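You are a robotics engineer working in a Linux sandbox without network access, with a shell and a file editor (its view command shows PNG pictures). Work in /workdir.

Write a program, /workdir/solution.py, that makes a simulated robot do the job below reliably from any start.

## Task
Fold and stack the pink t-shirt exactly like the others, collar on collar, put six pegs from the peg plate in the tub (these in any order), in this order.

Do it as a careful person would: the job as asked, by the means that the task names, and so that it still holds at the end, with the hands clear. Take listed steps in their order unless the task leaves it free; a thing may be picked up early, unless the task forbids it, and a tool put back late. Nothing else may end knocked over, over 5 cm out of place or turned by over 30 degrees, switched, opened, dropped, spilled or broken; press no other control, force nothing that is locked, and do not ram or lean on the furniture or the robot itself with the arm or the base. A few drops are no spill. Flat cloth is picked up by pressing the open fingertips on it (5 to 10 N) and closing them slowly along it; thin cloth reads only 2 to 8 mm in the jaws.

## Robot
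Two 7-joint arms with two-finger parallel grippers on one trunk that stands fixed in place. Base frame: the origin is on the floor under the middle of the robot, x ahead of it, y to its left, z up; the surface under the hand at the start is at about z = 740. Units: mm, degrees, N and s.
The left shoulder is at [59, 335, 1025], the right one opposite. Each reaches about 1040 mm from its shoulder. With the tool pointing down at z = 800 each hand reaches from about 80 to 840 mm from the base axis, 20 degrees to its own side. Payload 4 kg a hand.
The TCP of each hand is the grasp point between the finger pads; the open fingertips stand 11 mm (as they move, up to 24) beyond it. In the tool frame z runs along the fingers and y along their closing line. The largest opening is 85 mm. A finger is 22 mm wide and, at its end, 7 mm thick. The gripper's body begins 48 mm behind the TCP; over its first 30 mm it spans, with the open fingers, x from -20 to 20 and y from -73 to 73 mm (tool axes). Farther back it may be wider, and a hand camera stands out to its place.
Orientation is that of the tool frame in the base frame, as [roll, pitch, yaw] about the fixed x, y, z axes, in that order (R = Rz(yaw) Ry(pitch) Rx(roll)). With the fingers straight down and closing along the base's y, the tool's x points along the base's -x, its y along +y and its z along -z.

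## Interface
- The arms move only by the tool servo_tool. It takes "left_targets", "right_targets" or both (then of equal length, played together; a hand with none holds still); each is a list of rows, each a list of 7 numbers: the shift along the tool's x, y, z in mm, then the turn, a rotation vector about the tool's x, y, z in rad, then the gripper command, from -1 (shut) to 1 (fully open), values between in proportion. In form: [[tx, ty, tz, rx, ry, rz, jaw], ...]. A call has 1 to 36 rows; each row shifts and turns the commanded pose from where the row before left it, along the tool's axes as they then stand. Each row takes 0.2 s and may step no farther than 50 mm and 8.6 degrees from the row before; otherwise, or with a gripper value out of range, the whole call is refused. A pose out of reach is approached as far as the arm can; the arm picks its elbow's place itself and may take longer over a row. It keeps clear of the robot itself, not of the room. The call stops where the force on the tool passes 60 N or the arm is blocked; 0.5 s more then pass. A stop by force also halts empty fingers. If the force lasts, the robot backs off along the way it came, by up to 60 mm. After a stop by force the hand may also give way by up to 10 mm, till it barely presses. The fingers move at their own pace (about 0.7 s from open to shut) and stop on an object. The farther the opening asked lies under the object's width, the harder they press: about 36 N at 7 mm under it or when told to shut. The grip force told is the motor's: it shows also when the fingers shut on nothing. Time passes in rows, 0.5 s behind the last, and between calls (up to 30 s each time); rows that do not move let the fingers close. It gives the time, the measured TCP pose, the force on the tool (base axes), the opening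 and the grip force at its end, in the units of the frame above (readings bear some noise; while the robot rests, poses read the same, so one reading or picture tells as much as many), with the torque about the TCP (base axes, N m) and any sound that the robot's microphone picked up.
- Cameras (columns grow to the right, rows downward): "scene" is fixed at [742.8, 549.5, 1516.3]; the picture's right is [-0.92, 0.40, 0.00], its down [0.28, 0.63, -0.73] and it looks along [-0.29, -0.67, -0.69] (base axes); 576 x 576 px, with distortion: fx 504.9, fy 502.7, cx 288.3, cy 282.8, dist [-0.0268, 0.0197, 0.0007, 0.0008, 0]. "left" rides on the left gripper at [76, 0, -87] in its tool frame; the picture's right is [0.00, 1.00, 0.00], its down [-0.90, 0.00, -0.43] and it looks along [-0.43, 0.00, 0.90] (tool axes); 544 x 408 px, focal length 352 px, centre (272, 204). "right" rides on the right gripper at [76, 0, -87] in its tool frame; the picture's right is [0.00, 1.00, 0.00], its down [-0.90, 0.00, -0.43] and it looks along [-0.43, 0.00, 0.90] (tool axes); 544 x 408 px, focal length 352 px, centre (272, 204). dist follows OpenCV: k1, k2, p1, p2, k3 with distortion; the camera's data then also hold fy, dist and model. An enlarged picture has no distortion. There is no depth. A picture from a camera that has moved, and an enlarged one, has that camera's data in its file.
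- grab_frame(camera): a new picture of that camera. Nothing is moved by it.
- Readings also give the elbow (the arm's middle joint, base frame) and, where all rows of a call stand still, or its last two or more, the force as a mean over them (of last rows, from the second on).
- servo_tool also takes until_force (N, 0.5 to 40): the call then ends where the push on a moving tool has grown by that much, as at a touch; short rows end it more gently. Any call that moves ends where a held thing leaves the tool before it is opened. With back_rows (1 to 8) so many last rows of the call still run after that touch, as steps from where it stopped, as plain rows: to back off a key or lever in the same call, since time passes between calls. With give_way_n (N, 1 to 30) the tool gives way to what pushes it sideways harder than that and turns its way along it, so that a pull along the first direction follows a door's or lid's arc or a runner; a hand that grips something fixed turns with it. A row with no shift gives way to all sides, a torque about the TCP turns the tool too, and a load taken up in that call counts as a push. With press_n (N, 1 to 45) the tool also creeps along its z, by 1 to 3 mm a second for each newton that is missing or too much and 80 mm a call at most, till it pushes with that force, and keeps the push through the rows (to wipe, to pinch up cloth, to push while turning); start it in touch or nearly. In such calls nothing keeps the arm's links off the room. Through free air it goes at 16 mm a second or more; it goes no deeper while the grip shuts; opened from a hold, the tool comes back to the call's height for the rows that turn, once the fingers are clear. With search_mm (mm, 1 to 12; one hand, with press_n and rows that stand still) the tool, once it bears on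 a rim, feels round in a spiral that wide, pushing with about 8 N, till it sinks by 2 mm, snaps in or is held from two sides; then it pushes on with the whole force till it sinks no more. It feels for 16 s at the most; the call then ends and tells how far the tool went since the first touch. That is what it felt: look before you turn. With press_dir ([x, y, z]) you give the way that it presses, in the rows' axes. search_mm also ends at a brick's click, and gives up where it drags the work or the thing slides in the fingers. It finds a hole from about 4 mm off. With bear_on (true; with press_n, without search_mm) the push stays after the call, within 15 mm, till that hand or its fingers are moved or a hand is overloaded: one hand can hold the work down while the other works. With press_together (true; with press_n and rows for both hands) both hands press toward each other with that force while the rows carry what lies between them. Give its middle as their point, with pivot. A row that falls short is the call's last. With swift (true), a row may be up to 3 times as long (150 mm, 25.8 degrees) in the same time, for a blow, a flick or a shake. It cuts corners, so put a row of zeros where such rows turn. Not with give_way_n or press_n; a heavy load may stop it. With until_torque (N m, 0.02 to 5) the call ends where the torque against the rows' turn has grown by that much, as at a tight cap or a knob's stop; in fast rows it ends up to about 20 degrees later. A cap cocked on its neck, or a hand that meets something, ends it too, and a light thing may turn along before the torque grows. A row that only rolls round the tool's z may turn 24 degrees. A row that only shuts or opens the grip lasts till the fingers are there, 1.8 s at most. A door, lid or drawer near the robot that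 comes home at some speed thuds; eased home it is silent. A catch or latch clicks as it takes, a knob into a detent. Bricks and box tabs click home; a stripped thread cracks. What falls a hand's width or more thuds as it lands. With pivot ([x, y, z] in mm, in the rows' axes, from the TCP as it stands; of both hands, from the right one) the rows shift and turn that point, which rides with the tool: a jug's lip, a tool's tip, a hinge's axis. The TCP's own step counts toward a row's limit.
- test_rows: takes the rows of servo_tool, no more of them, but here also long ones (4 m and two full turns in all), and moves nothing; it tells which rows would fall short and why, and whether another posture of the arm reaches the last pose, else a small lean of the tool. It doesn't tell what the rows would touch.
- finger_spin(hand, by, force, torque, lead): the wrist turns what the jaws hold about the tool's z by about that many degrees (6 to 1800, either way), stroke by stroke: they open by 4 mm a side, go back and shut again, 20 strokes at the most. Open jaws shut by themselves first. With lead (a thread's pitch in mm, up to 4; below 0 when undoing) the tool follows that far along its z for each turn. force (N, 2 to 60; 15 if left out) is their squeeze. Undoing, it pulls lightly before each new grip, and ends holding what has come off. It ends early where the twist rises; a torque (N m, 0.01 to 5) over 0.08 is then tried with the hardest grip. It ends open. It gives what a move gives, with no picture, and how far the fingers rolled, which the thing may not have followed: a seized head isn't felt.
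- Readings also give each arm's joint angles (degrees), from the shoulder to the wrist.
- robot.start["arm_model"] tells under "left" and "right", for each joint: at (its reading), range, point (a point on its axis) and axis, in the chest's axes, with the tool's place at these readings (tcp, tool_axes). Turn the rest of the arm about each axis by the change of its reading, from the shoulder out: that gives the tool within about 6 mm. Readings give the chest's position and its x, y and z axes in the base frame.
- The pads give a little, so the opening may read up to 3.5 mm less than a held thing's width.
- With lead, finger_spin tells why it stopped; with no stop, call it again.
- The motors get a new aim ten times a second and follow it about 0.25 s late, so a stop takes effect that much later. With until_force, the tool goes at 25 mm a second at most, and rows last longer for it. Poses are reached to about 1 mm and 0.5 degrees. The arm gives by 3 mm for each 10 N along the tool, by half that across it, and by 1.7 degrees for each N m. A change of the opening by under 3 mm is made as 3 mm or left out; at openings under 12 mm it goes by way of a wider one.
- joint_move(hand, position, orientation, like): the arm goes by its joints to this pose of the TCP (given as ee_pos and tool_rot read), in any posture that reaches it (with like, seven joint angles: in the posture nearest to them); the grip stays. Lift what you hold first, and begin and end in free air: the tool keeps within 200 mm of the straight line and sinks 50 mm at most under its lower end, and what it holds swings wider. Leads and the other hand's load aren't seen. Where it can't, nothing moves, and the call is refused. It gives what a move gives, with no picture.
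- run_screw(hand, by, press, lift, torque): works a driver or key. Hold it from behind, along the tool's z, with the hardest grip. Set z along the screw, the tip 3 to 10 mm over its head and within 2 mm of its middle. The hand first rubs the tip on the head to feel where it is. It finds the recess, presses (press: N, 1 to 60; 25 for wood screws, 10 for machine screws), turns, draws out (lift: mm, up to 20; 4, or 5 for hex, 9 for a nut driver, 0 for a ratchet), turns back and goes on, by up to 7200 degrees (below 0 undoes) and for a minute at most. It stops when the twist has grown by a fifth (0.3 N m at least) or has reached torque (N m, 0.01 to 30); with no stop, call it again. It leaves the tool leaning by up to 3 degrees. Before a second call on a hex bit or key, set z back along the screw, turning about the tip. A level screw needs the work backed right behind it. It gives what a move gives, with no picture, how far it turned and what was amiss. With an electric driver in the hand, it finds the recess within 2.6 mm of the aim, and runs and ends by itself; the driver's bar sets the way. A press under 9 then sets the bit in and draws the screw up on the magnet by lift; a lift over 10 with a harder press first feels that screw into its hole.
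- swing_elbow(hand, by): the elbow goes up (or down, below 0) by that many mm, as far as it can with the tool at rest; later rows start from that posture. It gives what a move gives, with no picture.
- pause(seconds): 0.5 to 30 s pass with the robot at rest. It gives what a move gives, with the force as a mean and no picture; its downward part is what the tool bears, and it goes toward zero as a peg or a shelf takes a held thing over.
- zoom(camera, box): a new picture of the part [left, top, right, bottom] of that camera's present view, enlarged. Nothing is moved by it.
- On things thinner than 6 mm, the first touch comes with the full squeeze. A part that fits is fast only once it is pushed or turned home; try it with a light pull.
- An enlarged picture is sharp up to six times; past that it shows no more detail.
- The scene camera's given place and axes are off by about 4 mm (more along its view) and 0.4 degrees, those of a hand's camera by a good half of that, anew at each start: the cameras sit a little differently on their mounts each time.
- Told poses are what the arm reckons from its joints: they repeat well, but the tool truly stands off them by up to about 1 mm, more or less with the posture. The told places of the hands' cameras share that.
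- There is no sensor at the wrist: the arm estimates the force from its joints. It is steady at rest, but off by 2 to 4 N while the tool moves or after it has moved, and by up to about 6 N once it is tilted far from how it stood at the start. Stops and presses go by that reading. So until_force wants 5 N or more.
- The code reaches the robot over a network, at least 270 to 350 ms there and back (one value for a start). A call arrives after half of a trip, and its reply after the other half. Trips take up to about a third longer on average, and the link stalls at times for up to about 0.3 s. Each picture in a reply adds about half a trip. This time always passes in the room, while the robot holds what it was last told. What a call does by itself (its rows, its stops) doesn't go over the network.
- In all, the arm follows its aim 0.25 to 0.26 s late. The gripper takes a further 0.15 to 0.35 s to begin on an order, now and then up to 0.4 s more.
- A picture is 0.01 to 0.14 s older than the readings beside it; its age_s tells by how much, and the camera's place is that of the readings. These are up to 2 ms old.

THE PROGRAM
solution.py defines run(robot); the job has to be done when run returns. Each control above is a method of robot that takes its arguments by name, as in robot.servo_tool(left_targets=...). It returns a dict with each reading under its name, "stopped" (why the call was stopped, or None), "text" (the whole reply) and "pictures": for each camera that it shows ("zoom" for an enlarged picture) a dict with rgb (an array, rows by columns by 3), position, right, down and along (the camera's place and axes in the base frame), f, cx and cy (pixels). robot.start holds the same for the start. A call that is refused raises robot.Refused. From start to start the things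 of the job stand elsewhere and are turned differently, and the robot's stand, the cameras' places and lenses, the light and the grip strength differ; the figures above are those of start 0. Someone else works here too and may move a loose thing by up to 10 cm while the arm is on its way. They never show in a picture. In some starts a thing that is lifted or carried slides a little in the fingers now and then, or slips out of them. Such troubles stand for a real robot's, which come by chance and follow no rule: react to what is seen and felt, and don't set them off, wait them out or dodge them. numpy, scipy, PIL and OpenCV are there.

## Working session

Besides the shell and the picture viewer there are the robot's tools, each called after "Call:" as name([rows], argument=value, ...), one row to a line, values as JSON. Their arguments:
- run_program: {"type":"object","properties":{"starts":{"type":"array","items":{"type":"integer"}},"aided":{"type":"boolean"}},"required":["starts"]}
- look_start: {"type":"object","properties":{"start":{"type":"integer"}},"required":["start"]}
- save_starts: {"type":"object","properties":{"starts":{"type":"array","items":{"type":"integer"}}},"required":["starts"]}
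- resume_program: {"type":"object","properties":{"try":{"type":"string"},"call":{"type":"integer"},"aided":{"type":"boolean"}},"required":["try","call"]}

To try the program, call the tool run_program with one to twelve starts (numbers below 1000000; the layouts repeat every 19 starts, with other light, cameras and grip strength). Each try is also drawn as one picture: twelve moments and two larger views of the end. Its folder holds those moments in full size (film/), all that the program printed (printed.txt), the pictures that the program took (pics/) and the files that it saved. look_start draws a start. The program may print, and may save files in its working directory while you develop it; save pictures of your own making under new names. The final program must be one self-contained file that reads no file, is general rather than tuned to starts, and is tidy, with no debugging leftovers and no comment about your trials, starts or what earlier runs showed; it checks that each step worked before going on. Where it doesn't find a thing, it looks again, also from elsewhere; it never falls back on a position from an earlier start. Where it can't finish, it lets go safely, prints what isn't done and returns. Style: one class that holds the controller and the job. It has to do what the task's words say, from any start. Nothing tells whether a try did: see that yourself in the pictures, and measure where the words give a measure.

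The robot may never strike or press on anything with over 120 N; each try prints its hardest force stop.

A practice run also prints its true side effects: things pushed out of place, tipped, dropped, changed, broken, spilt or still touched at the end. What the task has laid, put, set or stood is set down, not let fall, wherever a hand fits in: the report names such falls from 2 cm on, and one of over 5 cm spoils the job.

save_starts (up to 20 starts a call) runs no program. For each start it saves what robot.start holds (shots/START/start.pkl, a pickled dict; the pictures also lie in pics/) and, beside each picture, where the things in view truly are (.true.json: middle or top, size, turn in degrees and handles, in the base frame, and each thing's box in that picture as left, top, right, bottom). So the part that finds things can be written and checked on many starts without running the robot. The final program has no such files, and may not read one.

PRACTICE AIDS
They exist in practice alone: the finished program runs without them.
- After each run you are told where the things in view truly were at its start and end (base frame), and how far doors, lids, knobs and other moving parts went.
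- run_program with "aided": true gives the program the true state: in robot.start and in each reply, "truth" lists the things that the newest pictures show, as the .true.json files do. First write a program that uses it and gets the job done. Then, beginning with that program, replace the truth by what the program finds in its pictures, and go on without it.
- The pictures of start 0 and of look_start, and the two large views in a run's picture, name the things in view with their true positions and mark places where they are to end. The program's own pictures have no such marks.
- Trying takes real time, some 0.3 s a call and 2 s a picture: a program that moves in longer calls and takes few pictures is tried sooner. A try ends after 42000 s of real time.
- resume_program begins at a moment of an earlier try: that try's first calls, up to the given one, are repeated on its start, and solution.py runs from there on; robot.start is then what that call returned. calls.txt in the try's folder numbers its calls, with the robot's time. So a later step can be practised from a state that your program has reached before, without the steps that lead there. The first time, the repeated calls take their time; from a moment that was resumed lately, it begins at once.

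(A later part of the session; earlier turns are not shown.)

Call:
run_program(starts=[2001,2006,2014,2015,2016,2017,2018,2019,2021,2022,2023,2024])

```text
start 2001: the program ran to its end; ended at 567 s after 247 calls; force stops 0; side effects: none; picture: runs/050_start2001/film.png
truly, at the start (base frame, mm): pink t-shirt middle [934.0, -155.0, 772.0], its own corners (two of the hem, then the upper outer ends) [[1012.0, -140.0, 741.0], [941.0, -158.0, 741.0], [872.0, -64.0, 741.0], [999.0, -224.0, 741.0]], the middle of its top edge [848.0, -144.0, 745.0], 21% lying open; peg middle [468.0, -137.0, 752.0], turned -1.0 degrees; peg middle [461.0, -213.0, 752.0], turned -5.0 degrees; peg middle [456.0, -174.0, 752.0], turned 173.0 degrees; peg middle [475.0, -61.0, 752.0], turned -8.0 degrees; peg middle [470.0, -23.0, 752.0], turned 178.0 degrees; peg middle [463.0, -98.0, 752.0], turned 175.0 degrees; grooved post middle [700.0, 165.0, 829.0], turned -90.0 degrees; grooved post middle [700.0, 215.0, 829.0], turned -90.0 degrees; corner knob middle [620.0, 160.0, 752.0], turned -90.0 degrees; top frame middle [500.0, 170.0, 745.0], turned -90.0 degrees; grooved post middle [700.0, 265.0, 829.0], turned -90.0 degrees; corner knob middle [620.0, 215.0, 752.0], turned -90.0 degrees; peg plate middle [465.0, -118.0, 745.0], turned 175.0 degrees; corner knob middle [620.0, 270.0, 752.0], turned -90.0 degrees; tub middle [741.0, -193.0, 778.0], turned -13.0 degrees
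truly, at the end (base frame, mm): pink t-shirt middle [575.0, -801.0, 805.0], its own corners (two of the hem, then the upper outer ends) [[636.0, -800.0, 787.0], [614.0, -864.0, 789.0], [629.0, -755.0, 817.0], [641.0, -841.0, 790.0]], the middle of its top edge [689.0, -849.0, 786.0], 26% lying open; tub top [744.0, -193.0, 744.0], turned -14.0 degrees; peg middle [756.0, -200.0, 768.0], turned 48.0 degrees; peg middle [736.0, -187.0, 768.0], turned -133.0 degrees; peg middle [746.0, -204.0, 784.0], turned -23.0 degrees; peg middle [747.0, -181.0, 784.0], turned 156.0 degrees; peg plate middle [465.0, -118.0, 745.0], turned 175.0 degrees; grooved post middle [700.0, 265.0, 829.0], turned -90.0 degrees

start 2006: the program ran to its end; ended at 608 s after 250 calls; force stops 0; side effects: none; picture: runs/050_start2006/film.png
truly, at the start (base frame, mm): pink t-shirt middle [843.0, -287.0, 772.0], its own corners (two of the hem, then the upper outer ends) [[919.0, -264.0, 741.0], [851.0, -289.0, 741.0], [772.0, -202.0, 741.0], [914.0, -349.0, 741.0]], the middle of its top edge [756.0, -284.0, 745.0], 20% lying open; peg middle [405.0, -319.0, 752.0], turned 13.0 degrees; peg middle [391.0, -244.0, 752.0], turned 10.0 degrees; peg middle [362.0, -134.0, 752.0], turned -170.0 degrees; peg middle [376.0, -208.0, 752.0], turned -166.0 degrees; peg middle [390.0, -283.0, 752.0], turned -173.0 degrees; peg middle [377.0, -169.0, 752.0], turned 8.0 degrees; top frame middle [400.0, 70.0, 745.0], turned -90.0 degrees; grooved post middle [600.0, 65.0, 829.0], turned -90.0 degrees; corner knob middle [520.0, 60.0, 752.0], turned -90.0 degrees; grooved post middle [600.0, 115.0, 829.0], turned -90.0 degrees; corner knob middle [520.0, 115.0, 752.0],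 turned -90.0 degrees; grooved post middle [600.0, 165.0, 829.0], turned -90.0 degrees; corner knob middle [520.0, 170.0, 752.0], turned -90.0 degrees; peg plate middle [383.0, -226.0, 745.0], turned 10.0 degrees; folded blue t-shirt middle [468.0, -902.0, 775.0], turned -66.0 degrees
truly, at the end (base frame, mm): pink t-shirt middle [446.0, -911.0, 800.0], its own corners (two of the hem, then the upper outer ends) [[496.0, -856.0, 789.0], [513.0, -936.0, 798.0], [460.0, -852.0, 807.0], [509.0, -949.0, 801.0]], the middle of its top edge [567.0, -850.0, 787.0], 28% lying open; peg middle [635.0, -286.0, 752.0], turned -29.0 degrees; tub top [635.0, -278.0, 744.0], turned -5.0 degrees; peg middle [643.0, -263.0, 753.0], turned 150.0 degrees; peg middle [645.0, -288.0, 768.0], turned 34.0 degrees; peg middle [632.0, -276.0, 769.0], turned -146.0 degrees; peg middle [634.0, -294.0, 784.0], turned -25.0 degrees; peg middle [642.0, -272.0, 785.0], turned 149.0 degrees; grooved post middle [600.0, 165.0, 829.0], turned -90.0 degrees; grooved post middle [600.0, 115.0, 829.0], turned -90.0 degrees; peg plate middle [383.0, -226.0, 745.0], turned 10.0 degrees; corner knob middle [520.0, 170.0, 752.0], turned -90.0 degrees; grooved post middle [600.0, 65.0, 829.0], turned -90.0 degrees; corner knob middle [520.0, 115.0, 752.0], turned -90.0 degrees

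start 2014: the program ran to its end; ended at 547 s after 217 calls; force stops 0; side effects: none; picture: runs/050_start2014/film.png
truly, at the start (base frame, mm): pink t-shirt middle [868.0, -22.0, 772.0], its own corners (two of the hem, then the upper outer ends) [[947.0, -19.0, 741.0], [875.0, -26.0, 741.0], [820.0, 78.0, 741.0], [922.0, -100.0, 741.0]], the middle of its top edge [784.0, 2.0, 745.0], 20% lying open; peg middle [449.0, 68.0, 752.0], turned -159.0 degrees; tub top [640.0, 22.0, 744.0], turned -6.0 degrees; peg middle [443.0, 107.0, 752.0], turned 18.0 degrees; peg middle [497.0, -35.0, 752.0], turned 21.0 degrees; peg middle [476.0, -3.0, 752.0], turned -161.0 degrees; peg middle [470.0, 36.0, 752.0], turned 25.0 degrees; peg middle [422.0, 140.0, 752.0], turned -156.0 degrees; grooved post middle [600.0, 315.0, 829.0], turned -90.0 degrees; grooved post middle [600.0, 365.0, 829.0], turned -90.0 degrees; grooved post middle [600.0, 415.0, 829.0], turned -90.0 degrees; corner knob middle [520.0, 310.0, 752.0], turned -90.0 degrees; corner knob middle [520.0, 365.0, 752.0], turned -90.0 degrees; top frame middle [400.0, 320.0, 745.0], turned -90.0 degrees; peg plate middle [460.0, 52.0, 745.0], turned -159.0 degrees; corner knob middle [520.0, 420.0, 752.0], turned -90.0 degrees
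truly, at the end (base frame, mm): pink t-shirt middle [473.0, -747.0, 801.0], its own corners (two of the hem, then the upper outer ends) [[519.0, -689.0, 795.0], [551.0, -750.0, 799.0], [476.0, -699.0, 810.0], [526.0, -727.0, 807.0]], the middle of its top edge [592.0, -691.0, 787.0], 29% lying open; peg middle [630.0, 10.0, 752.0], turned -60.0 degrees; tub top [636.0, 18.0, 744.0], turned -7.0 degrees; peg middle [652.0, 27.0, 753.0], turned 122.0 degrees; peg middle [638.0, 0.0, 768.0], turned 3.0 degrees; peg middle [632.0, 19.0, 769.0], turned 176.0 degrees; peg middle [622.0, 8.0, 784.0], turned -60.0 degrees; peg middle [641.0, 23.0, 785.0], turned 117.0 degrees; peg plate middle [460.0, 52.0, 745.0], turned -159.0 degrees

start 2015: the program ran to its end; ended at 565 s after 220 calls; force stops 0; side effects: none; picture: runs/050_start2015/film.png
truly, at the start (base frame, mm): pink t-shirt middle [765.0, -65.0, 772.0], its own corners (two of the hem, then the upper outer ends) [[844.0, -64.0, 741.0], [771.0, -69.0, 741.0], [719.0, 36.0, 741.0], [817.0, -144.0, 741.0]], the middle of its top edge [682.0, -39.0, 745.0], 21% lying open; peg middle [393.0, -45.0, 752.0], turned -165.0 degrees; tub top [590.0, -16.0, 744.0], turned -11.0 degrees; peg middle [389.0, -6.0, 752.0], turned 18.0 degrees; peg middle [412.0, -79.0, 752.0], turned 21.0 degrees; peg middle [365.0, 66.0, 752.0], turned 16.0 degrees; peg middle [345.0, 100.0, 752.0], turned -162.0 degrees; peg middle [369.0, 27.0, 752.0], turned -158.0 degrees; grooved post middle [550.0, 315.0, 829.0], turned -90.0 degrees; grooved post middle [550.0, 365.0, 829.0], turned -90.0 degrees; grooved post middle [550.0, 415.0, 829.0], turned -90.0 degrees; corner knob middle [470.0, 310.0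, 752.0], turned -90.0 degrees; corner knob middle [470.0, 365.0, 752.0], turned -90.0 degrees; top frame middle [350.0, 320.0, 745.0], turned -90.0 degrees; corner knob middle [470.0, 420.0, 752.0], turned -90.0 degrees; tub middle [590.0, -16.0, 778.0], turned -11.0 degrees
truly, at the end (base frame, mm): pink t-shirt middle [413.0, -696.0, 802.0], its own corners (two of the hem, then the upper outer ends) [[483.0, -681.0, 789.0], [459.0, -749.0, 798.0], [465.0, -653.0, 810.0], [436.0, -757.0, 806.0]], the middle of its top edge [542.0, -725.0, 787.0], 27% lying open; peg middle [595.0, -27.0, 752.0], turned -4.0 degrees; tub top [593.0, -21.0, 744.0], turned -10.0 degrees; peg middle [589.0, -7.0, 753.0], turned -174.0 degrees; peg middle [607.0, -28.0, 768.0], turned 61.0 degrees; peg middle [590.0, -24.0, 769.0], turned -119.0 degrees; peg middle [596.0, -37.0, 784.0], turned -3.0 degrees; peg middle [592.0, -11.0, 785.0], turned 175.0 degrees; grooved post middle [550.0, 415.0, 829.0], turned -90.0 degrees; grooved post middle [550.0, 365.0, 829.0], turned -90.0 degrees; grooved post middle [550.0, 315.0, 829.0], turned -90.0 degrees; corner knob middle [470.0, 420.0, 752.0], turned -90.0 degrees; peg plate middle [379.0, 10.0, 745.0], turned 18.0 degrees; corner knob middle [470.0, 365.0, 752.0], turned -90.0 degrees; corner knob middle [470.0, 310.0, 752.0], turned -90.0 degrees

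start 2016: the program ran to its end; ended at 543 s after 209 calls; force stops 0; side effects: none; picture: runs/050_start2016/film.png
truly, at the start (base frame, mm): pink t-shirt middle [784.0, 12.0, 772.0], its own corners (two of the hem, then the upper outer ends) [[863.0, 19.0, 741.0], [791.0, 9.0, 741.0], [732.0, 109.0, 741.0], [842.0, -63.0, 741.0]], the middle of its top edge [700.0, 32.0, 745.0], 21% lying open; peg middle [317.0, -100.0, 752.0], turned -17.0 degrees; tub top [597.0, 16.0, 744.0], turned 7.0 degrees; peg middle [348.0, 10.0, 752.0], turned 164.0 degrees; peg middle [374.0, 81.0, 752.0], turned 160.0 degrees; peg middle [323.0, -62.0, 752.0], turned 157.0 degrees; peg middle [343.0, -29.0, 752.0], turned -20.0 degrees; peg middle [368.0, 43.0, 752.0], turned -22.0 degrees; grooved post middle [550.0, 315.0, 829.0], turned -90.0 degrees; peg plate middle [346.0, -10.0, 745.0], turned -20.0 degrees; tub middle [597.0, 16.0, 778.0], turned 7.0 degrees; grooved post middle [550.0, 365.0, 829.0], turned -90.0 degrees; corner knob middle [470.0, 310.0, 752.0], turned -90.0 degrees; grooved post middle [550.0, 415.0, 829.0], turned -90.0 degrees; top frame middle [350.0, 320.0, 745.0], turned -90.0 degrees; corner knob middle [470.0, 365.0, 752.0], turned -90.0 degrees
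truly, at the end (base frame, mm): pink t-shirt middle [417.0, -631.0, 802.0], its own corners (two of the hem, then the upper outer ends) [[502.0, -627.0, 788.0], [430.0, -704.0, 799.0], [482.0, -612.0, 810.0], [473.0, -682.0, 799.0]], the middle of its top edge [535.0, -674.0, 787.0], 28% lying open; peg middle [589.0, 7.0, 752.0], turned -65.0 degrees; peg middle [605.0, 20.0, 752.0], turned 115.0 degrees; peg middle [598.0, 0.0, 768.0], turned 5.0 degrees; peg middle [594.0, 22.0, 768.0], turned -172.0 degrees; peg middle [583.0, 6.0, 784.0], turned -67.0 degrees; peg middle [603.0, 15.0, 784.0], turned 114.0 degrees; folded blue t-shirt middle [433.0, -646.0, 775.0], turned -113.0 degrees; peg plate middle [346.0, -10.0, 745.0], turned -20.0 degrees; folded yellow t-shirt middle [442.0, -642.0, 754.0], turned -115.0 degrees; clothes tray middle [439.0, -644.0, 746.0], turned -114.0 degrees

start 2017: the program ran to its end; ended at 508 s after 204 calls; force stops 0; side effects: none; picture: runs/050_start2017/film.png
truly, at the start (base frame, mm): pink t-shirt middle [829.0, 50.0, 772.0], its own corners (two of the hem, then the upper outer ends) [[908.0, 52.0, 741.0], [835.0, 46.0, 741.0], [783.0, 150.0, 741.0], [881.0, -29.0, 741.0]], the middle of its top edge [746.0, 75.0, 745.0], 20% lying open; peg middle [448.0, -13.0, 752.0], turned 7.0 degrees; tub top [640.0, 89.0, 744.0], turned 2.0 degrees; peg middle [452.0, -89.0, 752.0], turned 3.0 degrees; peg middle [434.0, 101.0, 752.0], turned -174.0 degrees; peg middle [438.0, 25.0, 752.0], turned -177.0 degrees; peg middle [442.0, -51.0, 752.0], turned -179.0 degrees; peg middle [444.0, 63.0, 752.0], turned 0.0 degrees; peg plate middle [443.0, 6.0, 745.0], turned -177.0 degrees; grooved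 post middle [600.0, 365.0, 829.0], turned -90.0 degrees; top frame middle [400.0, 370.0, 745.0], turned -90.0 degrees; corner knob middle [520.0, 360.0, 752.0], turned -90.0 degrees; tub middle [640.0, 89.0, 778.0], turned 2.0 degrees; grooved post middle [600.0, 415.0, 829.0], turned -90.0 degrees; corner knob middle [520.0, 415.0, 752.0], turned -90.0 degrees; grooved post middle [600.0, 465.0, 829.0], turned -90.0 degrees
truly, at the end (base frame, mm): pink t-shirt middle [466.0, -650.0, 802.0], its own corners (two of the hem, then the upper outer ends) [[547.0, -602.0, 794.0], [504.0, -697.0, 795.0], [536.0, -641.0, 809.0], [493.0, -664.0, 797.0]], the middle of its top edge [595.0, -688.0, 788.0], 28% lying open; peg middle [632.0, 86.0, 752.0], turned -57.0 degrees; tub top [637.0, 89.0, 744.0], turned 2.0 degrees; peg middle [652.0, 100.0, 753.0], turned 128.0 degrees; peg middle [641.0, 75.0, 768.0], turned 6.0 degrees; peg middle [633.0, 91.0, 769.0], turned -174.0 degrees; peg middle [626.0, 80.0, 784.0], turned -55.0 degrees; peg middle [646.0, 94.0, 785.0], turned 118.0 degrees; peg plate middle [444.0, -1.0, 745.0], turned -177.0 degrees; folded blue t-shirt middle [481.0, -654.0, 775.0], turned -101.0 degrees; folded yellow t-shirt middle [491.0, -656.0, 754.0], turned -104.0 degrees; clothes tray middle [487.0, -651.0, 746.0], turned -102.0 degrees

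start 2018: the program ran to its end; ended at 545 s after 204 calls; force stops 0; side effects: none; picture: runs/050_start2018/film.png
truly, at the start (base frame, mm): pink t-shirt middle [737.0, 226.0, 772.0], its own corners (two of the hem, then the upper outer ends) [[816.0, 215.0, 741.0], [743.0, 222.0, 741.0], [708.0, 333.0, 741.0], [776.0, 140.0, 741.0]], the middle of its top edge [659.0, 265.0, 745.0], 21% lying open; peg middle [352.0, 322.0, 752.0], turned 167.0 degrees; tub top [537.0, 311.0, 744.0], turned -1.0 degrees; peg middle [335.0, 248.0, 752.0], turned 171.0 degrees; peg middle [318.0, 174.0, 752.0], turned 164.0 degrees; peg middle [334.0, 209.0, 752.0], turned -13.0 degrees; peg middle [351.0, 283.0, 752.0], turned -15.0 degrees; peg middle [317.0, 135.0, 752.0], turned -10.0 degrees; grooved post middle [500.0, 565.0, 829.0], turned -90.0 degrees; grooved post middle [500.0, 615.0, 829.0], turned -90.0 degrees; peg plate middle [335.0, 228.0, 745.0], turned -13.0 degrees; grooved post middle [500.0, 665.0, 829.0], turned -90.0 degrees; corner knob middle [420.0, 560.0, 752.0], turned -90.0 degrees; corner knob middle [420.0, 615.0, 752.0], turned -90.0 degrees; top frame middle [300.0, 570.0, 745.0], turned -90.0 degrees; tub middle [537.0, 311.0, 778.0], turned -1.0 degrees
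truly, at the end (base frame, mm): pink t-shirt middle [354.0, -442.0, 802.0], its own corners (two of the hem, then the upper outer ends) [[420.0, -388.0, 797.0], [425.0, -463.0, 795.0], [384.0, -382.0, 817.0], [416.0, -494.0, 808.0]], the middle of its top edge [468.0, -434.0, 787.0], 26% lying open; peg middle [539.0, 296.0, 752.0], turned -38.0 degrees; tub top [540.0, 303.0, 744.0], turned -3.0 degrees; peg middle [548.0, 318.0, 753.0], turned 150.0 degrees; peg middle [549.0, 291.0, 768.0], turned 28.0 degrees; peg middle [542.0, 307.0, 769.0], turned -152.0 degrees; peg middle [537.0, 290.0, 784.0], turned -33.0 degrees; peg middle [548.0, 312.0, 786.0], turned 141.0 degrees; peg plate middle [335.0, 228.0, 745.0], turned -13.0 degrees; folded blue t-shirt middle [372.0, -437.0, 775.0], turned -82.0 degrees; folded yellow t-shirt middle [384.0, -427.0, 754.0], turned -85.0 degrees; clothes tray middle [377.0, -432.0, 746.0], turned -83.0 degrees

start 2019: the program ran to its end; ended at 533 s after 211 calls; force stops 0; side effects: none; picture: runs/050_start2019/film.png
truly, at the start (base frame, mm): pink t-shirt middle [833.0, 338.0, 772.0], its own corners (two of the hem, then the upper outer ends) [[913.0, 337.0, 741.0], [840.0, 334.0, 741.0], [791.0, 440.0, 741.0], [883.0, 258.0, 741.0]], the middle of its top edge [751.0, 367.0, 745.0], 20% lying open; peg middle [414.0, 311.0, 752.0], turned -168.0 degrees; tub top [643.0, 406.0, 744.0], turned -13.0 degrees; peg middle [378.0, 459.0, 752.0], turned -163.0 degrees; peg middle [413.0, 350.0, 752.0], turned 18.0 degrees; peg middle [395.0, 424.0, 752.0], turned 11.0 degrees; peg middle [431.0, 276.0, 752.0], turned 14.0 degrees; peg middle [396.0, 385.0, 752.0], turned -166.0 degrees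; peg plate middle [405.0, 367.0, 745.0], turned -166.0 degrees; grooved post middle [600.0, 665.0, 829.0], turned -90.0 degrees; tub middle [643.0, 406.0, 778.0], turned -13.0 degrees; top frame middle [400.0, 670.0, 745.0], turned -90.0 degrees; corner knob middle [520.0, 660.0, 752.0], turned -90.0 degrees; grooved post middle [600.0, 715.0, 829.0], turned -90.0 degrees; corner knob middle [520.0, 715.0, 752.0], turned -90.0 degrees; grooved post middle [600.0, 765.0, 829.0], turned -90.0 degrees
truly, at the end (base frame, mm): pink t-shirt middle [474.0, -392.0, 802.0], its own corners (two of the hem, then the upper outer ends) [[563.0, -376.0, 790.0], [523.0, -431.0, 797.0], [505.0, -353.0, 808.0], [499.0, -455.0, 806.0]], the middle of its top edge [586.0, -450.0, 787.0], 28% lying open; peg middle [643.0, 390.0, 752.0], turned -25.0 degrees; tub top [644.0, 400.0, 744.0], turned -14.0 degrees; peg middle [650.0, 417.0, 753.0], turned 164.0 degrees; peg middle [656.0, 387.0, 768.0], turned 41.0 degrees; peg middle [644.0, 401.0, 769.0], turned -143.0 degrees; peg middle [642.0, 387.0, 784.0], turned -28.0 degrees; peg middle [650.0, 408.0, 785.0], turned 152.0 degrees; folded blue t-shirt middle [494.0, -402.0, 775.0], turned -112.0 degrees; peg plate middle [405.0, 367.0, 745.0], turned -166.0 degrees; folded yellow t-shirt middle [503.0, -398.0, 754.0], turned -115.0 degrees; clothes tray middle [501.0, -400.0, 746.0], turned -113.0 degrees

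start 2021: the program ran to its end; ended at 528 s after 204 calls; force stops 0; side effects: none; picture: runs/050_start2021/film.png
truly, at the start (base frame, mm): pink t-shirt middle [768.0, 307.0, 772.0], its own corners (two of the hem, then the upper outer ends) [[847.0, 314.0, 741.0], [775.0, 303.0, 741.0], [715.0, 403.0, 741.0], [826.0, 232.0, 741.0]], the middle of its top edge [684.0, 326.0, 745.0], 21% lying open; peg middle [321.0, 401.0, 752.0], turned -174.0 degrees; tub top [601.0, 249.0, 744.0], turned -1.0 degrees; peg middle [349.0, 213.0, 752.0], turned 9.0 degrees; peg middle [333.0, 364.0, 752.0], turned 4.0 degrees; peg middle [341.0, 289.0, 752.0], turned 6.0 degrees; peg middle [329.0, 325.0, 752.0], turned -170.0 degrees; peg middle [337.0, 250.0, 752.0], turned -177.0 degrees; grooved post middle [550.0, 615.0, 829.0], turned -90.0 degrees; grooved post middle [550.0, 665.0, 829.0], turned -90.0 degrees; grooved post middle [550.0, 715.0, 829.0], turned -90.0 degrees; corner knob middle [470.0, 610.0, 752.0], turned -90.0 degrees; corner knob middle [470.0, 665.0, 752.0], turned -90.0 degrees; top frame middle [350.0, 620.0, 745.0], turned -90.0 degrees; corner knob middle [470.0, 720.0, 752.0], turned -90.0 degrees; peg plate middle [335.0, 307.0, 745.0], turned 6.0 degrees
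truly, at the end (base frame, mm): pink t-shirt middle [380.0, -390.0, 801.0], its own corners (two of the hem, then the upper outer ends) [[456.0, -373.0, 787.0], [395.0, -406.0, 800.0], [439.0, -370.0, 807.0], [420.0, -427.0, 792.0]], the middle of its top edge [514.0, -393.0, 787.0], 28% lying open; tub top [601.0, 239.0, 744.0], turned -1.0 degrees; peg middle [612.0, 254.0, 753.0], turned 144.0 degrees; peg middle [609.0, 229.0, 768.0], turned 24.0 degrees; peg middle [599.0, 243.0, 769.0], turned -156.0 degrees; peg middle [591.0, 224.0, 784.0], turned -42.0 degrees; peg middle [606.0, 243.0, 786.0], turned 135.0 degrees; folded blue t-shirt middle [396.0, -394.0, 775.0], turned -101.0 degrees; peg plate middle [335.0, 307.0, 745.0], turned 6.0 degrees; folded yellow t-shirt middle [406.0, -396.0, 754.0], turned -104.0 degrees; clothes tray middle [402.0, -391.0, 746.0], turned -103.0 degrees

start 2022: the program ran to its end; ended at 524 s after 209 calls; force stops 0; side effects: none; picture: runs/050_start2022/film.png
truly, at the start (base frame, mm): pink t-shirt middle [839.0, 166.0, 772.0], its own corners (two of the hem, then the upper outer ends) [[915.0, 189.0, 741.0], [847.0, 164.0, 741.0], [768.0, 250.0, 741.0], [911.0, 104.0, 741.0]], the middle of its top edge [752.0, 168.0, 745.0], 20% lying open; peg middle [439.0, 227.0, 752.0], turned 164.0 degrees; peg middle [414.0, 155.0, 752.0], turned 157.0 degrees; peg middle [409.0, 117.0, 752.0], turned -17.0 degrees; peg middle [460.0, 260.0, 752.0], turned -22.0 degrees; peg middle [465.0, 299.0, 752.0], turned 160.0 degrees; peg middle [434.0, 188.0, 752.0], turned -20.0 degrees; grooved post middle [600.0, 465.0, 829.0], turned -90.0 degrees; grooved post middle [600.0, 515.0, 829.0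], turned -90.0 degrees; corner knob middle [520.0, 460.0, 752.0], turned -90.0 degrees; grooved post middle [600.0, 565.0, 829.0], turned -90.0 degrees; corner knob middle [520.0, 515.0, 752.0], turned -90.0 degrees; top frame middle [400.0, 470.0, 745.0], turned -90.0 degrees; corner knob middle [520.0, 570.0, 752.0], turned -90.0 degrees; peg plate middle [437.0, 208.0, 745.0], turned -20.0 degrees; tub middle [643.0, 143.0, 778.0], turned 10.0 degrees
truly, at the end (base frame, mm): pink t-shirt middle [430.0, -544.0, 800.0], its own corners (two of the hem, then the upper outer ends) [[501.0, -503.0, 787.0], [499.0, -579.0, 793.0], [482.0, -495.0, 809.0], [485.0, -580.0, 803.0]], the middle of its top edge [555.0, -553.0, 787.0], 28% lying open; peg middle [640.0, 125.0, 752.0], turned -53.0 degrees; tub top [642.0, 133.0, 744.0], turned 10.0 degrees; peg middle [650.0, 145.0, 753.0], turned 137.0 degrees; peg middle [647.0, 117.0, 768.0], turned 15.0 degrees; peg middle [644.0, 134.0, 769.0], turned -165.0 degrees; peg middle [634.0, 121.0, 784.0], turned -54.0 degrees; peg middle [648.0, 136.0, 785.0], turned 127.0 degrees; peg plate middle [437.0, 208.0, 745.0], turned -20.0 degrees

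start 2023: the program ran to its end; ended at 523 s after 208 calls; force stops 0; side effects: none; picture: runs/050_start2023/film.png
truly, at the start (base frame, mm): pink t-shirt middle [794.0, 75.0, 772.0], its own corners (two of the hem, then the upper outer ends) [[873.0, 68.0, 741.0], [800.0, 71.0, 741.0], [759.0, 180.0, 741.0], [837.0, -9.0, 741.0]], the middle of its top edge [714.0, 110.0, 745.0], 21% lying open; peg middle [371.0, 106.0, 752.0], turned -12.0 degrees; tub top [591.0, 47.0, 744.0], turned 4.0 degrees; peg middle [345.0, -6.0, 752.0], turned 169.0 degrees; peg middle [347.0, -45.0, 752.0], turned -9.0 degrees; peg middle [359.0, 30.0, 752.0], turned -5.0 degrees; peg middle [369.0, 144.0, 752.0], turned 174.0 degrees; peg middle [357.0, 69.0, 752.0], turned 171.0 degrees; grooved post middle [550.0, 415.0, 829.0], turned -90.0 degrees; grooved post middle [550.0, 465.0, 829.0], turned -90.0 degrees; grooved post middle [550.0, 515.0, 829.0], turned -90.0 degrees; corner knob middle [470.0, 410.0, 752.0], turned -90.0 degrees; corner knob middle [470.0, 465.0, 752.0], turned -90.0 degrees; top frame middle [350.0, 420.0, 745.0], turned -90.0 degrees; corner knob middle [470.0, 520.0, 752.0], turned -90.0 degrees; tub middle [591.0, 47.0, 778.0], turned 4.0 degrees
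truly, at the end (base frame, mm): pink t-shirt middle [360.0, -653.0, 801.0], its own corners (two of the hem, then the upper outer ends) [[435.0, -606.0, 789.0], [424.0, -697.0, 792.0], [391.0, -620.0, 805.0], [422.0, -697.0, 803.0]], the middle of its top edge [493.0, -665.0, 788.0], 29% lying open; peg middle [584.0, 39.0, 752.0], turned -64.0 degrees; tub top [587.0, 45.0, 744.0], turned 4.0 degrees; peg middle [603.0, 55.0, 753.0], turned 122.0 degrees; peg middle [590.0, 32.0, 768.0], turned 4.0 degrees; peg middle [582.0, 48.0, 769.0], turned -177.0 degrees; peg middle [574.0, 37.0, 784.0], turned -62.0 degrees; peg middle [594.0, 50.0, 786.0], turned 116.0 degrees; peg plate middle [358.0, 50.0, 745.0], turned 171.0 degrees; folded blue t-shirt middle [375.0, -656.0, 775.0], turned -89.0 degrees; folded yellow t-shirt middle [385.0, -653.0, 754.0], turned -92.0 degrees

start 2024: the program ran to its end; ended at 510 s after 205 calls; force stops 0; side effects: none; picture: runs/050_start2024/film.png
truly, at the start (base frame, mm): pink t-shirt middle [749.0, 424.0, 772.0], its own corners (two of the hem, then the upper outer ends) [[828.0, 427.0, 741.0], [756.0, 420.0, 741.0], [701.0, 523.0, 741.0], [803.0, 346.0, 741.0]], the middle of its top edge [665.0, 447.0, 745.0], 21% lying open; peg middle [369.0, 451.0, 752.0], turned -34.0 degrees; tub top [552.0, 426.0, 744.0], turned 1.0 degrees; peg middle [292.0, 320.0, 752.0], turned -31.0 degrees; peg middle [331.0, 385.0, 752.0], turned -27.0 degrees; peg middle [305.0, 356.0, 752.0], turned 147.0 degrees; peg middle [382.0, 487.0, 752.0], turned 152.0 degrees; peg middle [343.0, 422.0, 752.0], turned 149.0 degrees; folded blue t-shirt middle [364.0, -213.0, 775.0], turned -89.0 degrees; folded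 yellow t-shirt middle [374.0, -209.0, 754.0], turned -91.0 degrees; clothes tray middle [369.0, -208.0, 746.0], turned -90.0 degrees; grooved post middle [500.0, 765.0, 829.0], turned -90.0 degrees; peg plate middle [337.0, 403.0, 745.0], turned 149.0 degrees; tub middle [552.0, 426.0, 778.0], turned 1.0 degrees; grooved post middle [500.0, 815.0, 829.0], turned -90.0 degrees; corner knob middle [420.0, 760.0, 752.0], turned -90.0 degrees
truly, at the end (base frame, mm): pink t-shirt middle [348.0, -207.0, 800.0], its own corners (two of the hem, then the upper outer ends) [[413.0, -177.0, 803.0], [413.0, -250.0, 793.0], [381.0, -159.0, 808.0], [379.0, -256.0, 809.0]], the middle of its top edge [474.0, -211.0, 787.0], 29% lying open; peg middle [562.0, 419.0, 752.0], turned -25.0 degrees; tub top [558.0, 425.0, 744.0], turned 1.0 degrees; peg middle [565.0, 441.0, 753.0], turned 157.0 degrees; peg middle [569.0, 418.0, 768.0], turned 44.0 degrees; peg middle [553.0, 426.0, 769.0], turned -136.0 degrees; peg middle [557.0, 409.0, 784.0], turned -22.0 degrees; peg middle [565.0, 432.0, 786.0], turned 154.0 degrees; folded blue t-shirt middle [365.0, -207.0, 775.0], turned -89.0 degrees; folded yellow t-shirt middle [375.0, -203.0, 754.0], turned -91.0 degrees; peg plate middle [337.0, 403.0, 745.0], turned 149.0 degrees; clothes tray middle [370.0, -202.0, 746.0], turned -90.0 degrees
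```

```bash
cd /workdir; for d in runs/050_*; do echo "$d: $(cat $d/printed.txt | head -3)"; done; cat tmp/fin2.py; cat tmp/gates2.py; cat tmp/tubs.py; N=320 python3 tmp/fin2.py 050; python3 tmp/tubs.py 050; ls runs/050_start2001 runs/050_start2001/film
```

```text
runs/050_start2001: 
runs/050_start2006: 
runs/050_start2014: 
runs/050_start2015: 
runs/050_start2016: 
runs/050_start2017: 
runs/050_start2018: 
runs/050_start2019: 
runs/050_start2021: 
runs/050_start2022: 
runs/050_start2023: 
runs/050_start2024: 
# fin2.py RUN [starts]: judge runs of the final file from pics/
import sys,glob,os; sys.path.insert(0,'/workdir')
from mm import *
from vis import loadpic
import job as J
run=sys.argv[1]; cols=[]; N=int(os.environ.get('N',300))
for r in sorted(glob.glob(f'runs/{run}_start*'),key=lambda r:int(r.split('start')[1])):
    s=r.split('start')[1]
    if sys.argv[2:] and s not in sys.argv[2:]: continue
    piles=[]; stacks=[]; flat=[]
    for f in sorted(glob.glob(r+'/pics/*.json')):
        if 'scene' in f or '/000_' in f or 'true' in f: continue
        p=loadpic(f[:-5]); p={k:(np.array(v) if isinstance(v,list) else v) for k,v in p.items()}
        fr,whole=J.find_pile(p)
        if fr is not None and whole:
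            t=J.find_tray(p,fr)
            if t is not None and p['position'][2]<1330: piles.append((fr,t,f)); stacks=[]
            continue
        ring=J.find_pink(p,J.PILE_TOP+18)
        if ring is not None and piles:
            c,w,l,a=J.box(ring)
            for turn in (piles[0][1][2],):
                t=J.find_tray(p,np.r_[c,turn])
                if t is not None and J.norm(t[:2]-c)<60 and abs(J.wrap(t[2]-turn))<40 and p['position'][2]<1400: stacks.append((p,t,ring,f)); break
    if not stacks: print(s,'no stack'); continue
    fr,t0,_=piles[-1]; p,t,ring,f=stacks[-1]
    pile=np.r_[J.place(t,J.local(t0,fr[:2])),fr[2]+t[2]-t0[2]]
    o=J.local(pile,ring); b=np.array([-o.min(0),o.max(0)])-(J.PILE_WIDTH/2,J.PILE_LENGTH/2)
    home=piles[0][1]
    print(s,f[-14:-5],'beyond sides',b[:,0].round(),'fold/collar',b[:,1].round(),'size',np.ptp(o,axis=0).round(),'turn',round(J.wrap(J.box(ring)[3]-pile[2],90)),'tray off',np.r_[t[:2]-home[:2],J.wrap(t[2]-home[2])].round(),'pile in tray',J.local(piles[0][1],piles[0][0][:2]).round(),J.local(t0,fr[:2]).round())
    im=fortho(p,pile+[0,0,180],-160,160,-160,160,.5,804); cv2.rectangle(im,(131,91),(509,549),(0,255,0),1); im=cv2.resize(im,(N,N),interpolation=cv2.INTER_AREA)
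    cv2.putText(im,s,(2,14),0,.5,(0,255,255),1); cols.append(im)
P=int(os.environ.get('PER',4))
while len(cols)%P and len(cols)>P: cols.append(cols[0]*0)
cv2.imwrite('tmp/v.png',np.vstack([np.hstack(cols[i:i+P]) for i in range(0,len(cols),P)]))
import sys; sys.path.insert(0,'/workdir'); sys.path.insert(0,'/workdir/tmp')
from collar import *
S=pickle.load(open('tmp/stacks.pkl','rb')); R={r['name']:r for r in pickle.load(open('tmp/reg.pkl','rb'))}
COLLAR=SHIRT[(np.abs(SHIRT[:,0])<72)&(SHIRT[:,1]<40)]
def meas(p,pile):
    ring=find_pink(p,PILE_TOP+18)
    if ring is None: return 'none'
    o=local(pile,ring); b=np.array([-o.min(0),o.max(0)])-(PILE_WIDTH/2,PILE_LENGTH/2)
    hull=resample(cv2.convexHull(o.astype(np.float32))[:,0].astype(float),1.)
    dent=cKDTree(hull).query(o[o[:,1]<70])[0].max()
    top=o[o[:,1]>o[:,1].max()-16,0]
    fr,mis=register(COLLAR,ring,np.r_[place(pile,(0,o[:,1].max())),pile[2]+180])
    return 'max %2.0f dent %2.0f horns %3.0f reg %3.0f(%.1f) nk %3.0f'%(np.abs(b).max(),dent,(top.max()+top.min())/2,local(pile,place(fr,(0,10)))[0],mis.mean(),neck(p,pile)[0])
for n,s in S.items(): print(n.ljust(11),len(s),meas(*s[0][:2]),'|',meas(*s[-1][:2]))
import sys,glob,cv2,numpy as np
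run=sys.argv[1]; cols=[]
for r in sorted(glob.glob(f'runs/{run}_start*'),key=lambda r:int(r.split('start')[1])):
    fs=[f for f in sorted(glob.glob(r+'/pics/*.png'))]
    im=cv2.imread(fs[-1]); im=cv2.resize(im,(408,306),interpolation=cv2.INTER_AREA)
    cv2.putText(im,r.split('start')[1]+' '+fs[-1].split('/')[-1],(2,14),0,.5,(0,255,255),1); cols.append(im)
while len(cols)%3: cols.append(cols[0]*0)
cv2.imwrite('tmp/tubs.png',np.vstack([np.hstack(cols[i:i+3]) for i in range(0,len(cols),3)]))
2001 211_right beyond sides [-7. -6.] fold/collar [-3. 13.] size [176. 239.] turn -3 tray off [-5.  8. -2.] pile in tray [ 4. -6.] [ 4. -5.]
2006 216_right beyond sides [-3. -4.] fold/collar [18.  4.] size [182. 251.] turn -5 tray off [ 1.  2. -0.] pile in tray [ 5. -6.] [ 5. -5.]
2014 179_right beyond sides [-6. -3.] fold/collar [ 6. 10.] size [179. 245.] turn -1 tray off [-1.  0.  0.] pile in tray [ 4. -7.] [ 5. -7.]
2015 182_right beyond sides [-5. -3.] fold/collar [12.  0.] size [180. 241.] turn -1 tray off [ 2.  0. -1.] pile in tray [ 6. -6.] [ 4. -5.]
2016 169_right beyond sides [ 6. -2.] fold/collar [12. -3.] size [193. 238.] turn 2 tray off [ 3.  1. -0.] pile in tray [ 4. -7.] [ 3. -6.]
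2017 162_right beyond sides [ 1. -4.] fold/collar [ 5. 16.] size [186. 250.] turn 0 tray off [-1. -2. -1.] pile in tray [ 5. -6.] [ 4. -8.]
2018 164_right beyond sides [-5. -0.] fold/collar [  6. -11.] size [184. 224.] turn -2 tray off [ 6. -3.  1.] pile in tray [ 5. -7.] [ 4. -5.]
2019 171_right beyond sides [ 7. -5.] fold/collar [ 8. -4.] size [191. 233.] turn 1 tray off [ 2. -4. -0.] pile in tray [ 5. -7.] [ 5. -6.]
2021 163_right beyond sides [ 6. -9.] fold/collar [ 7. 13.] size [186. 249.] turn 5 tray off [-0. -3. -0.] pile in tray [ 5. -6.] [ 6. -4.]
2022 170_right beyond sides [ 4. -8.] fold/collar [13. -5.] size [185. 237.] turn 1 tray off [ 3. -7. -1.] pile in tray [ 5. -5.] [ 4. -5.]
2023 168_right beyond sides [ 4. -3.] fold/collar [5. 8.] size [190. 242.] turn 0 tray off [-1.  3. -1.] pile in tray [ 4. -5.] [ 3. -4.]
2024 165_right beyond sides [ 3. -4.] fold/collar [7. 6.] size [188. 241.] turn -2 tray off [0. 6. 0.] pile in tray [ 2. -7.] [ 6. -6.]
runs/050_start2001:
calls.txt
film
film.png
pics
printed.txt
solution.py

runs/050_start2001/film:
00_0s.png
01_30s.png
02_54s.png
03_83s.png
04_109s.png
05_143s.png
06_192s.png
07_245s.png
08_305s.png
09_380s.png
10_472s.png
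11_567s.png
```

View /workdir/tmp/v.png

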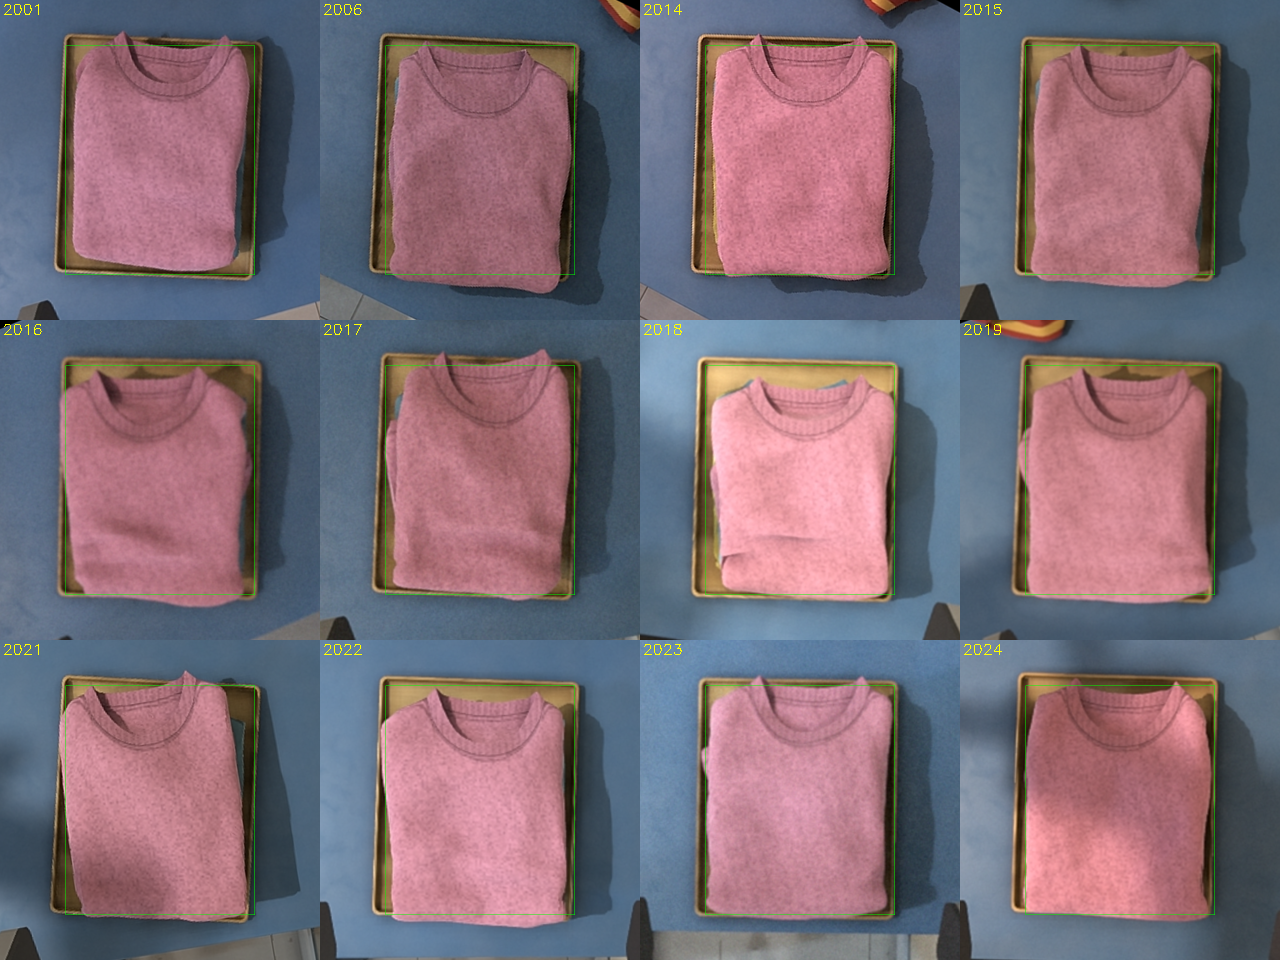

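View /workdir/tmp/tubs.png

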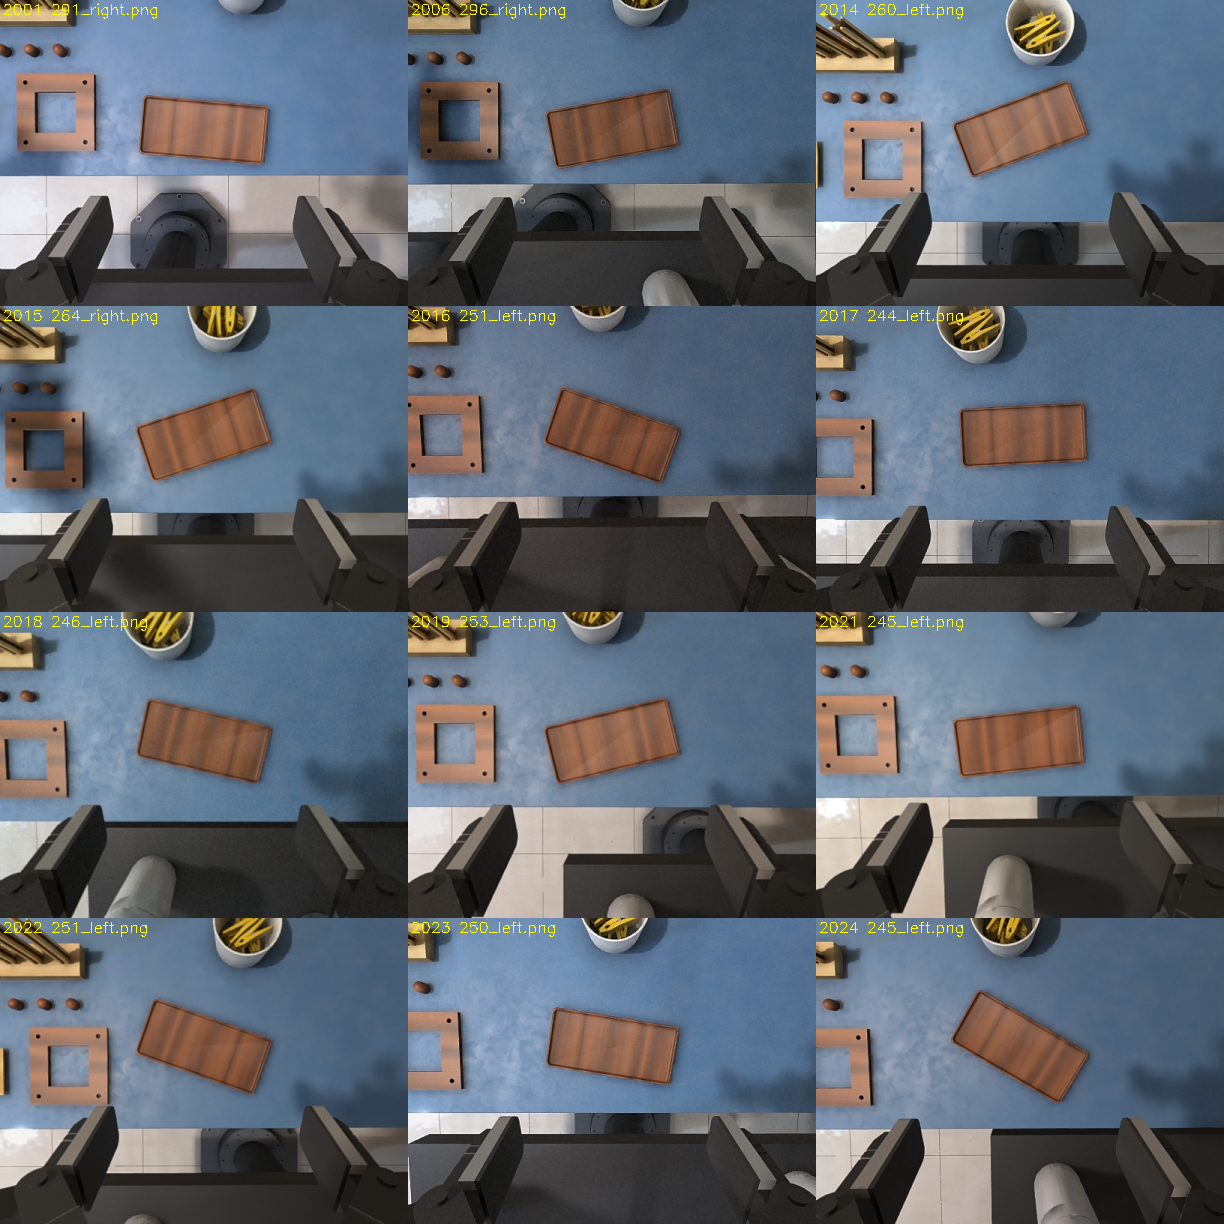

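```bash
cd /workdir && N=600 PER=3 python3 tmp/fin2.py 050 2016 2018 2021 >/dev/null; cat > tmp/tub6.py <<'E'
import sys,glob,cv2,numpy as np
rows=[]
for s in sys.argv[2:]:
    fs=[f for f in sorted(glob.glob(f'runs/{sys.argv[1]}_start{s}/pics/*.png')) if 'scene' not in f][-14:]
    ims=[]
    for f in fs:
        im=cv2.resize(cv2.imread(f),(272,204),interpolation=cv2.INTER_AREA); cv2.putText(im,s+' '+f.split('/')[-1],(2,14),0,.45,(0,255,255),1); ims.append(im)
    rows+= [np.hstack(ims[:7]),np.hstack(ims[7:])]
cv2.imwrite('tmp/tubs.png',np.vstack(rows))
E
python3 tmp/tub6.py 050 2001 2021; cat tmp/gates.py | head -30; grep -n "def neck\|def collar\|COLLAR_LIMIT\|def neat\|def flaw\|def check" solution.py; grep -c . runs/050_start*/calls.txt; grep -il "stopped\|left the\|slip" runs/050_start*/calls.txt; head -5 runs/050_start2001/calls.txt
```

```text
import sys; sys.path.insert(0,'/workdir'); sys.path.insert(0,'/workdir/tmp')
from collar import *
C=pickle.load(open('tmp/cases.pkl','rb')); R={r['name']:r for r in pickle.load(open('tmp/reg.pkl','rb'))}
def jut(o):
    """how far anything stands out beyond the straight line fitted to each long side"""
    out=[]
    vs=np.arange(o[:,1].min()+25,o[:,1].max()-35,4)
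    for s in(1,-1):
        e=np.array([(s*o[np.abs(o[:,1]-v)<3,0]).max() for v in vs])
        op=ndimage.grey_opening(np.pad(e,14,mode='edge'),23)[14:-14]
        out.append((e-op).max())
    return out
for c in C:
    if c['name']<'025': continue
    ring=find_pink(c['pk'],TABLE+6); ce,w,l,al=box(ring); fr=c['frame']; pk=np.r_[ce,fr[2]+wrap(al-fr[2],90)]; o=local(pk,ring)
    f=find_pink(c['fin'],PILE_TOP+18); fo=local(c['pile'],f); b=np.array([-fo.min(0),fo.max(0)])-(PILE_WIDTH/2,PILE_LENGTH/2); r=R[c['name']]
    print(c['name'].ljust(11),'size %.0f %.0f fill %.2f cu %3.0f skew %4.1f'%(*np.ptp(o,axis=0),area(ring)/w/l,r['cu'],r['skew']),'jut %2.0f %2.0f'%tuple(jut(o)),'| stack max %2.0f fill %.2f nk %3.0f jut %2.0f %2.0f'%(np.abs(b).max(),area(f)/np.prod(box(f)[1:3]),r['nk'],*jut(fo)),b.ravel().round())
52:EDGE_LIMIT, COLLAR_LIMIT, TAB_LIMIT = 25.0, 25.0, 15.0
1021:        if abs(local(packet, self.frame[:2])[0]) > COLLAR_LIMIT:
1233:        return abs(local(self.pile, collar)[0]) < COLLAR_LIMIT + slack and tab(outline) < TAB_LIMIT + slack
1303:    def check_peg(self, hand):
runs/050_start2001/calls.txt:247
runs/050_start2006/calls.txt:250
runs/050_start2014/calls.txt:217
runs/050_start2015/calls.txt:220
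runs/050_start2016/calls.txt:209
runs/050_start2017/calls.txt:204
runs/050_start2018/calls.txt:204
runs/050_start2019/calls.txt:211
runs/050_start2021/calls.txt:204
runs/050_start2022/calls.txt:209
runs/050_start2023/calls.txt:208
runs/050_start2024/calls.txt:205
1 7.2 s joint_move
2 16.9 s joint_move
3 17.3 s grab_frame
4 17.8 s grab_frame
5 19.2 s servo_tool
```

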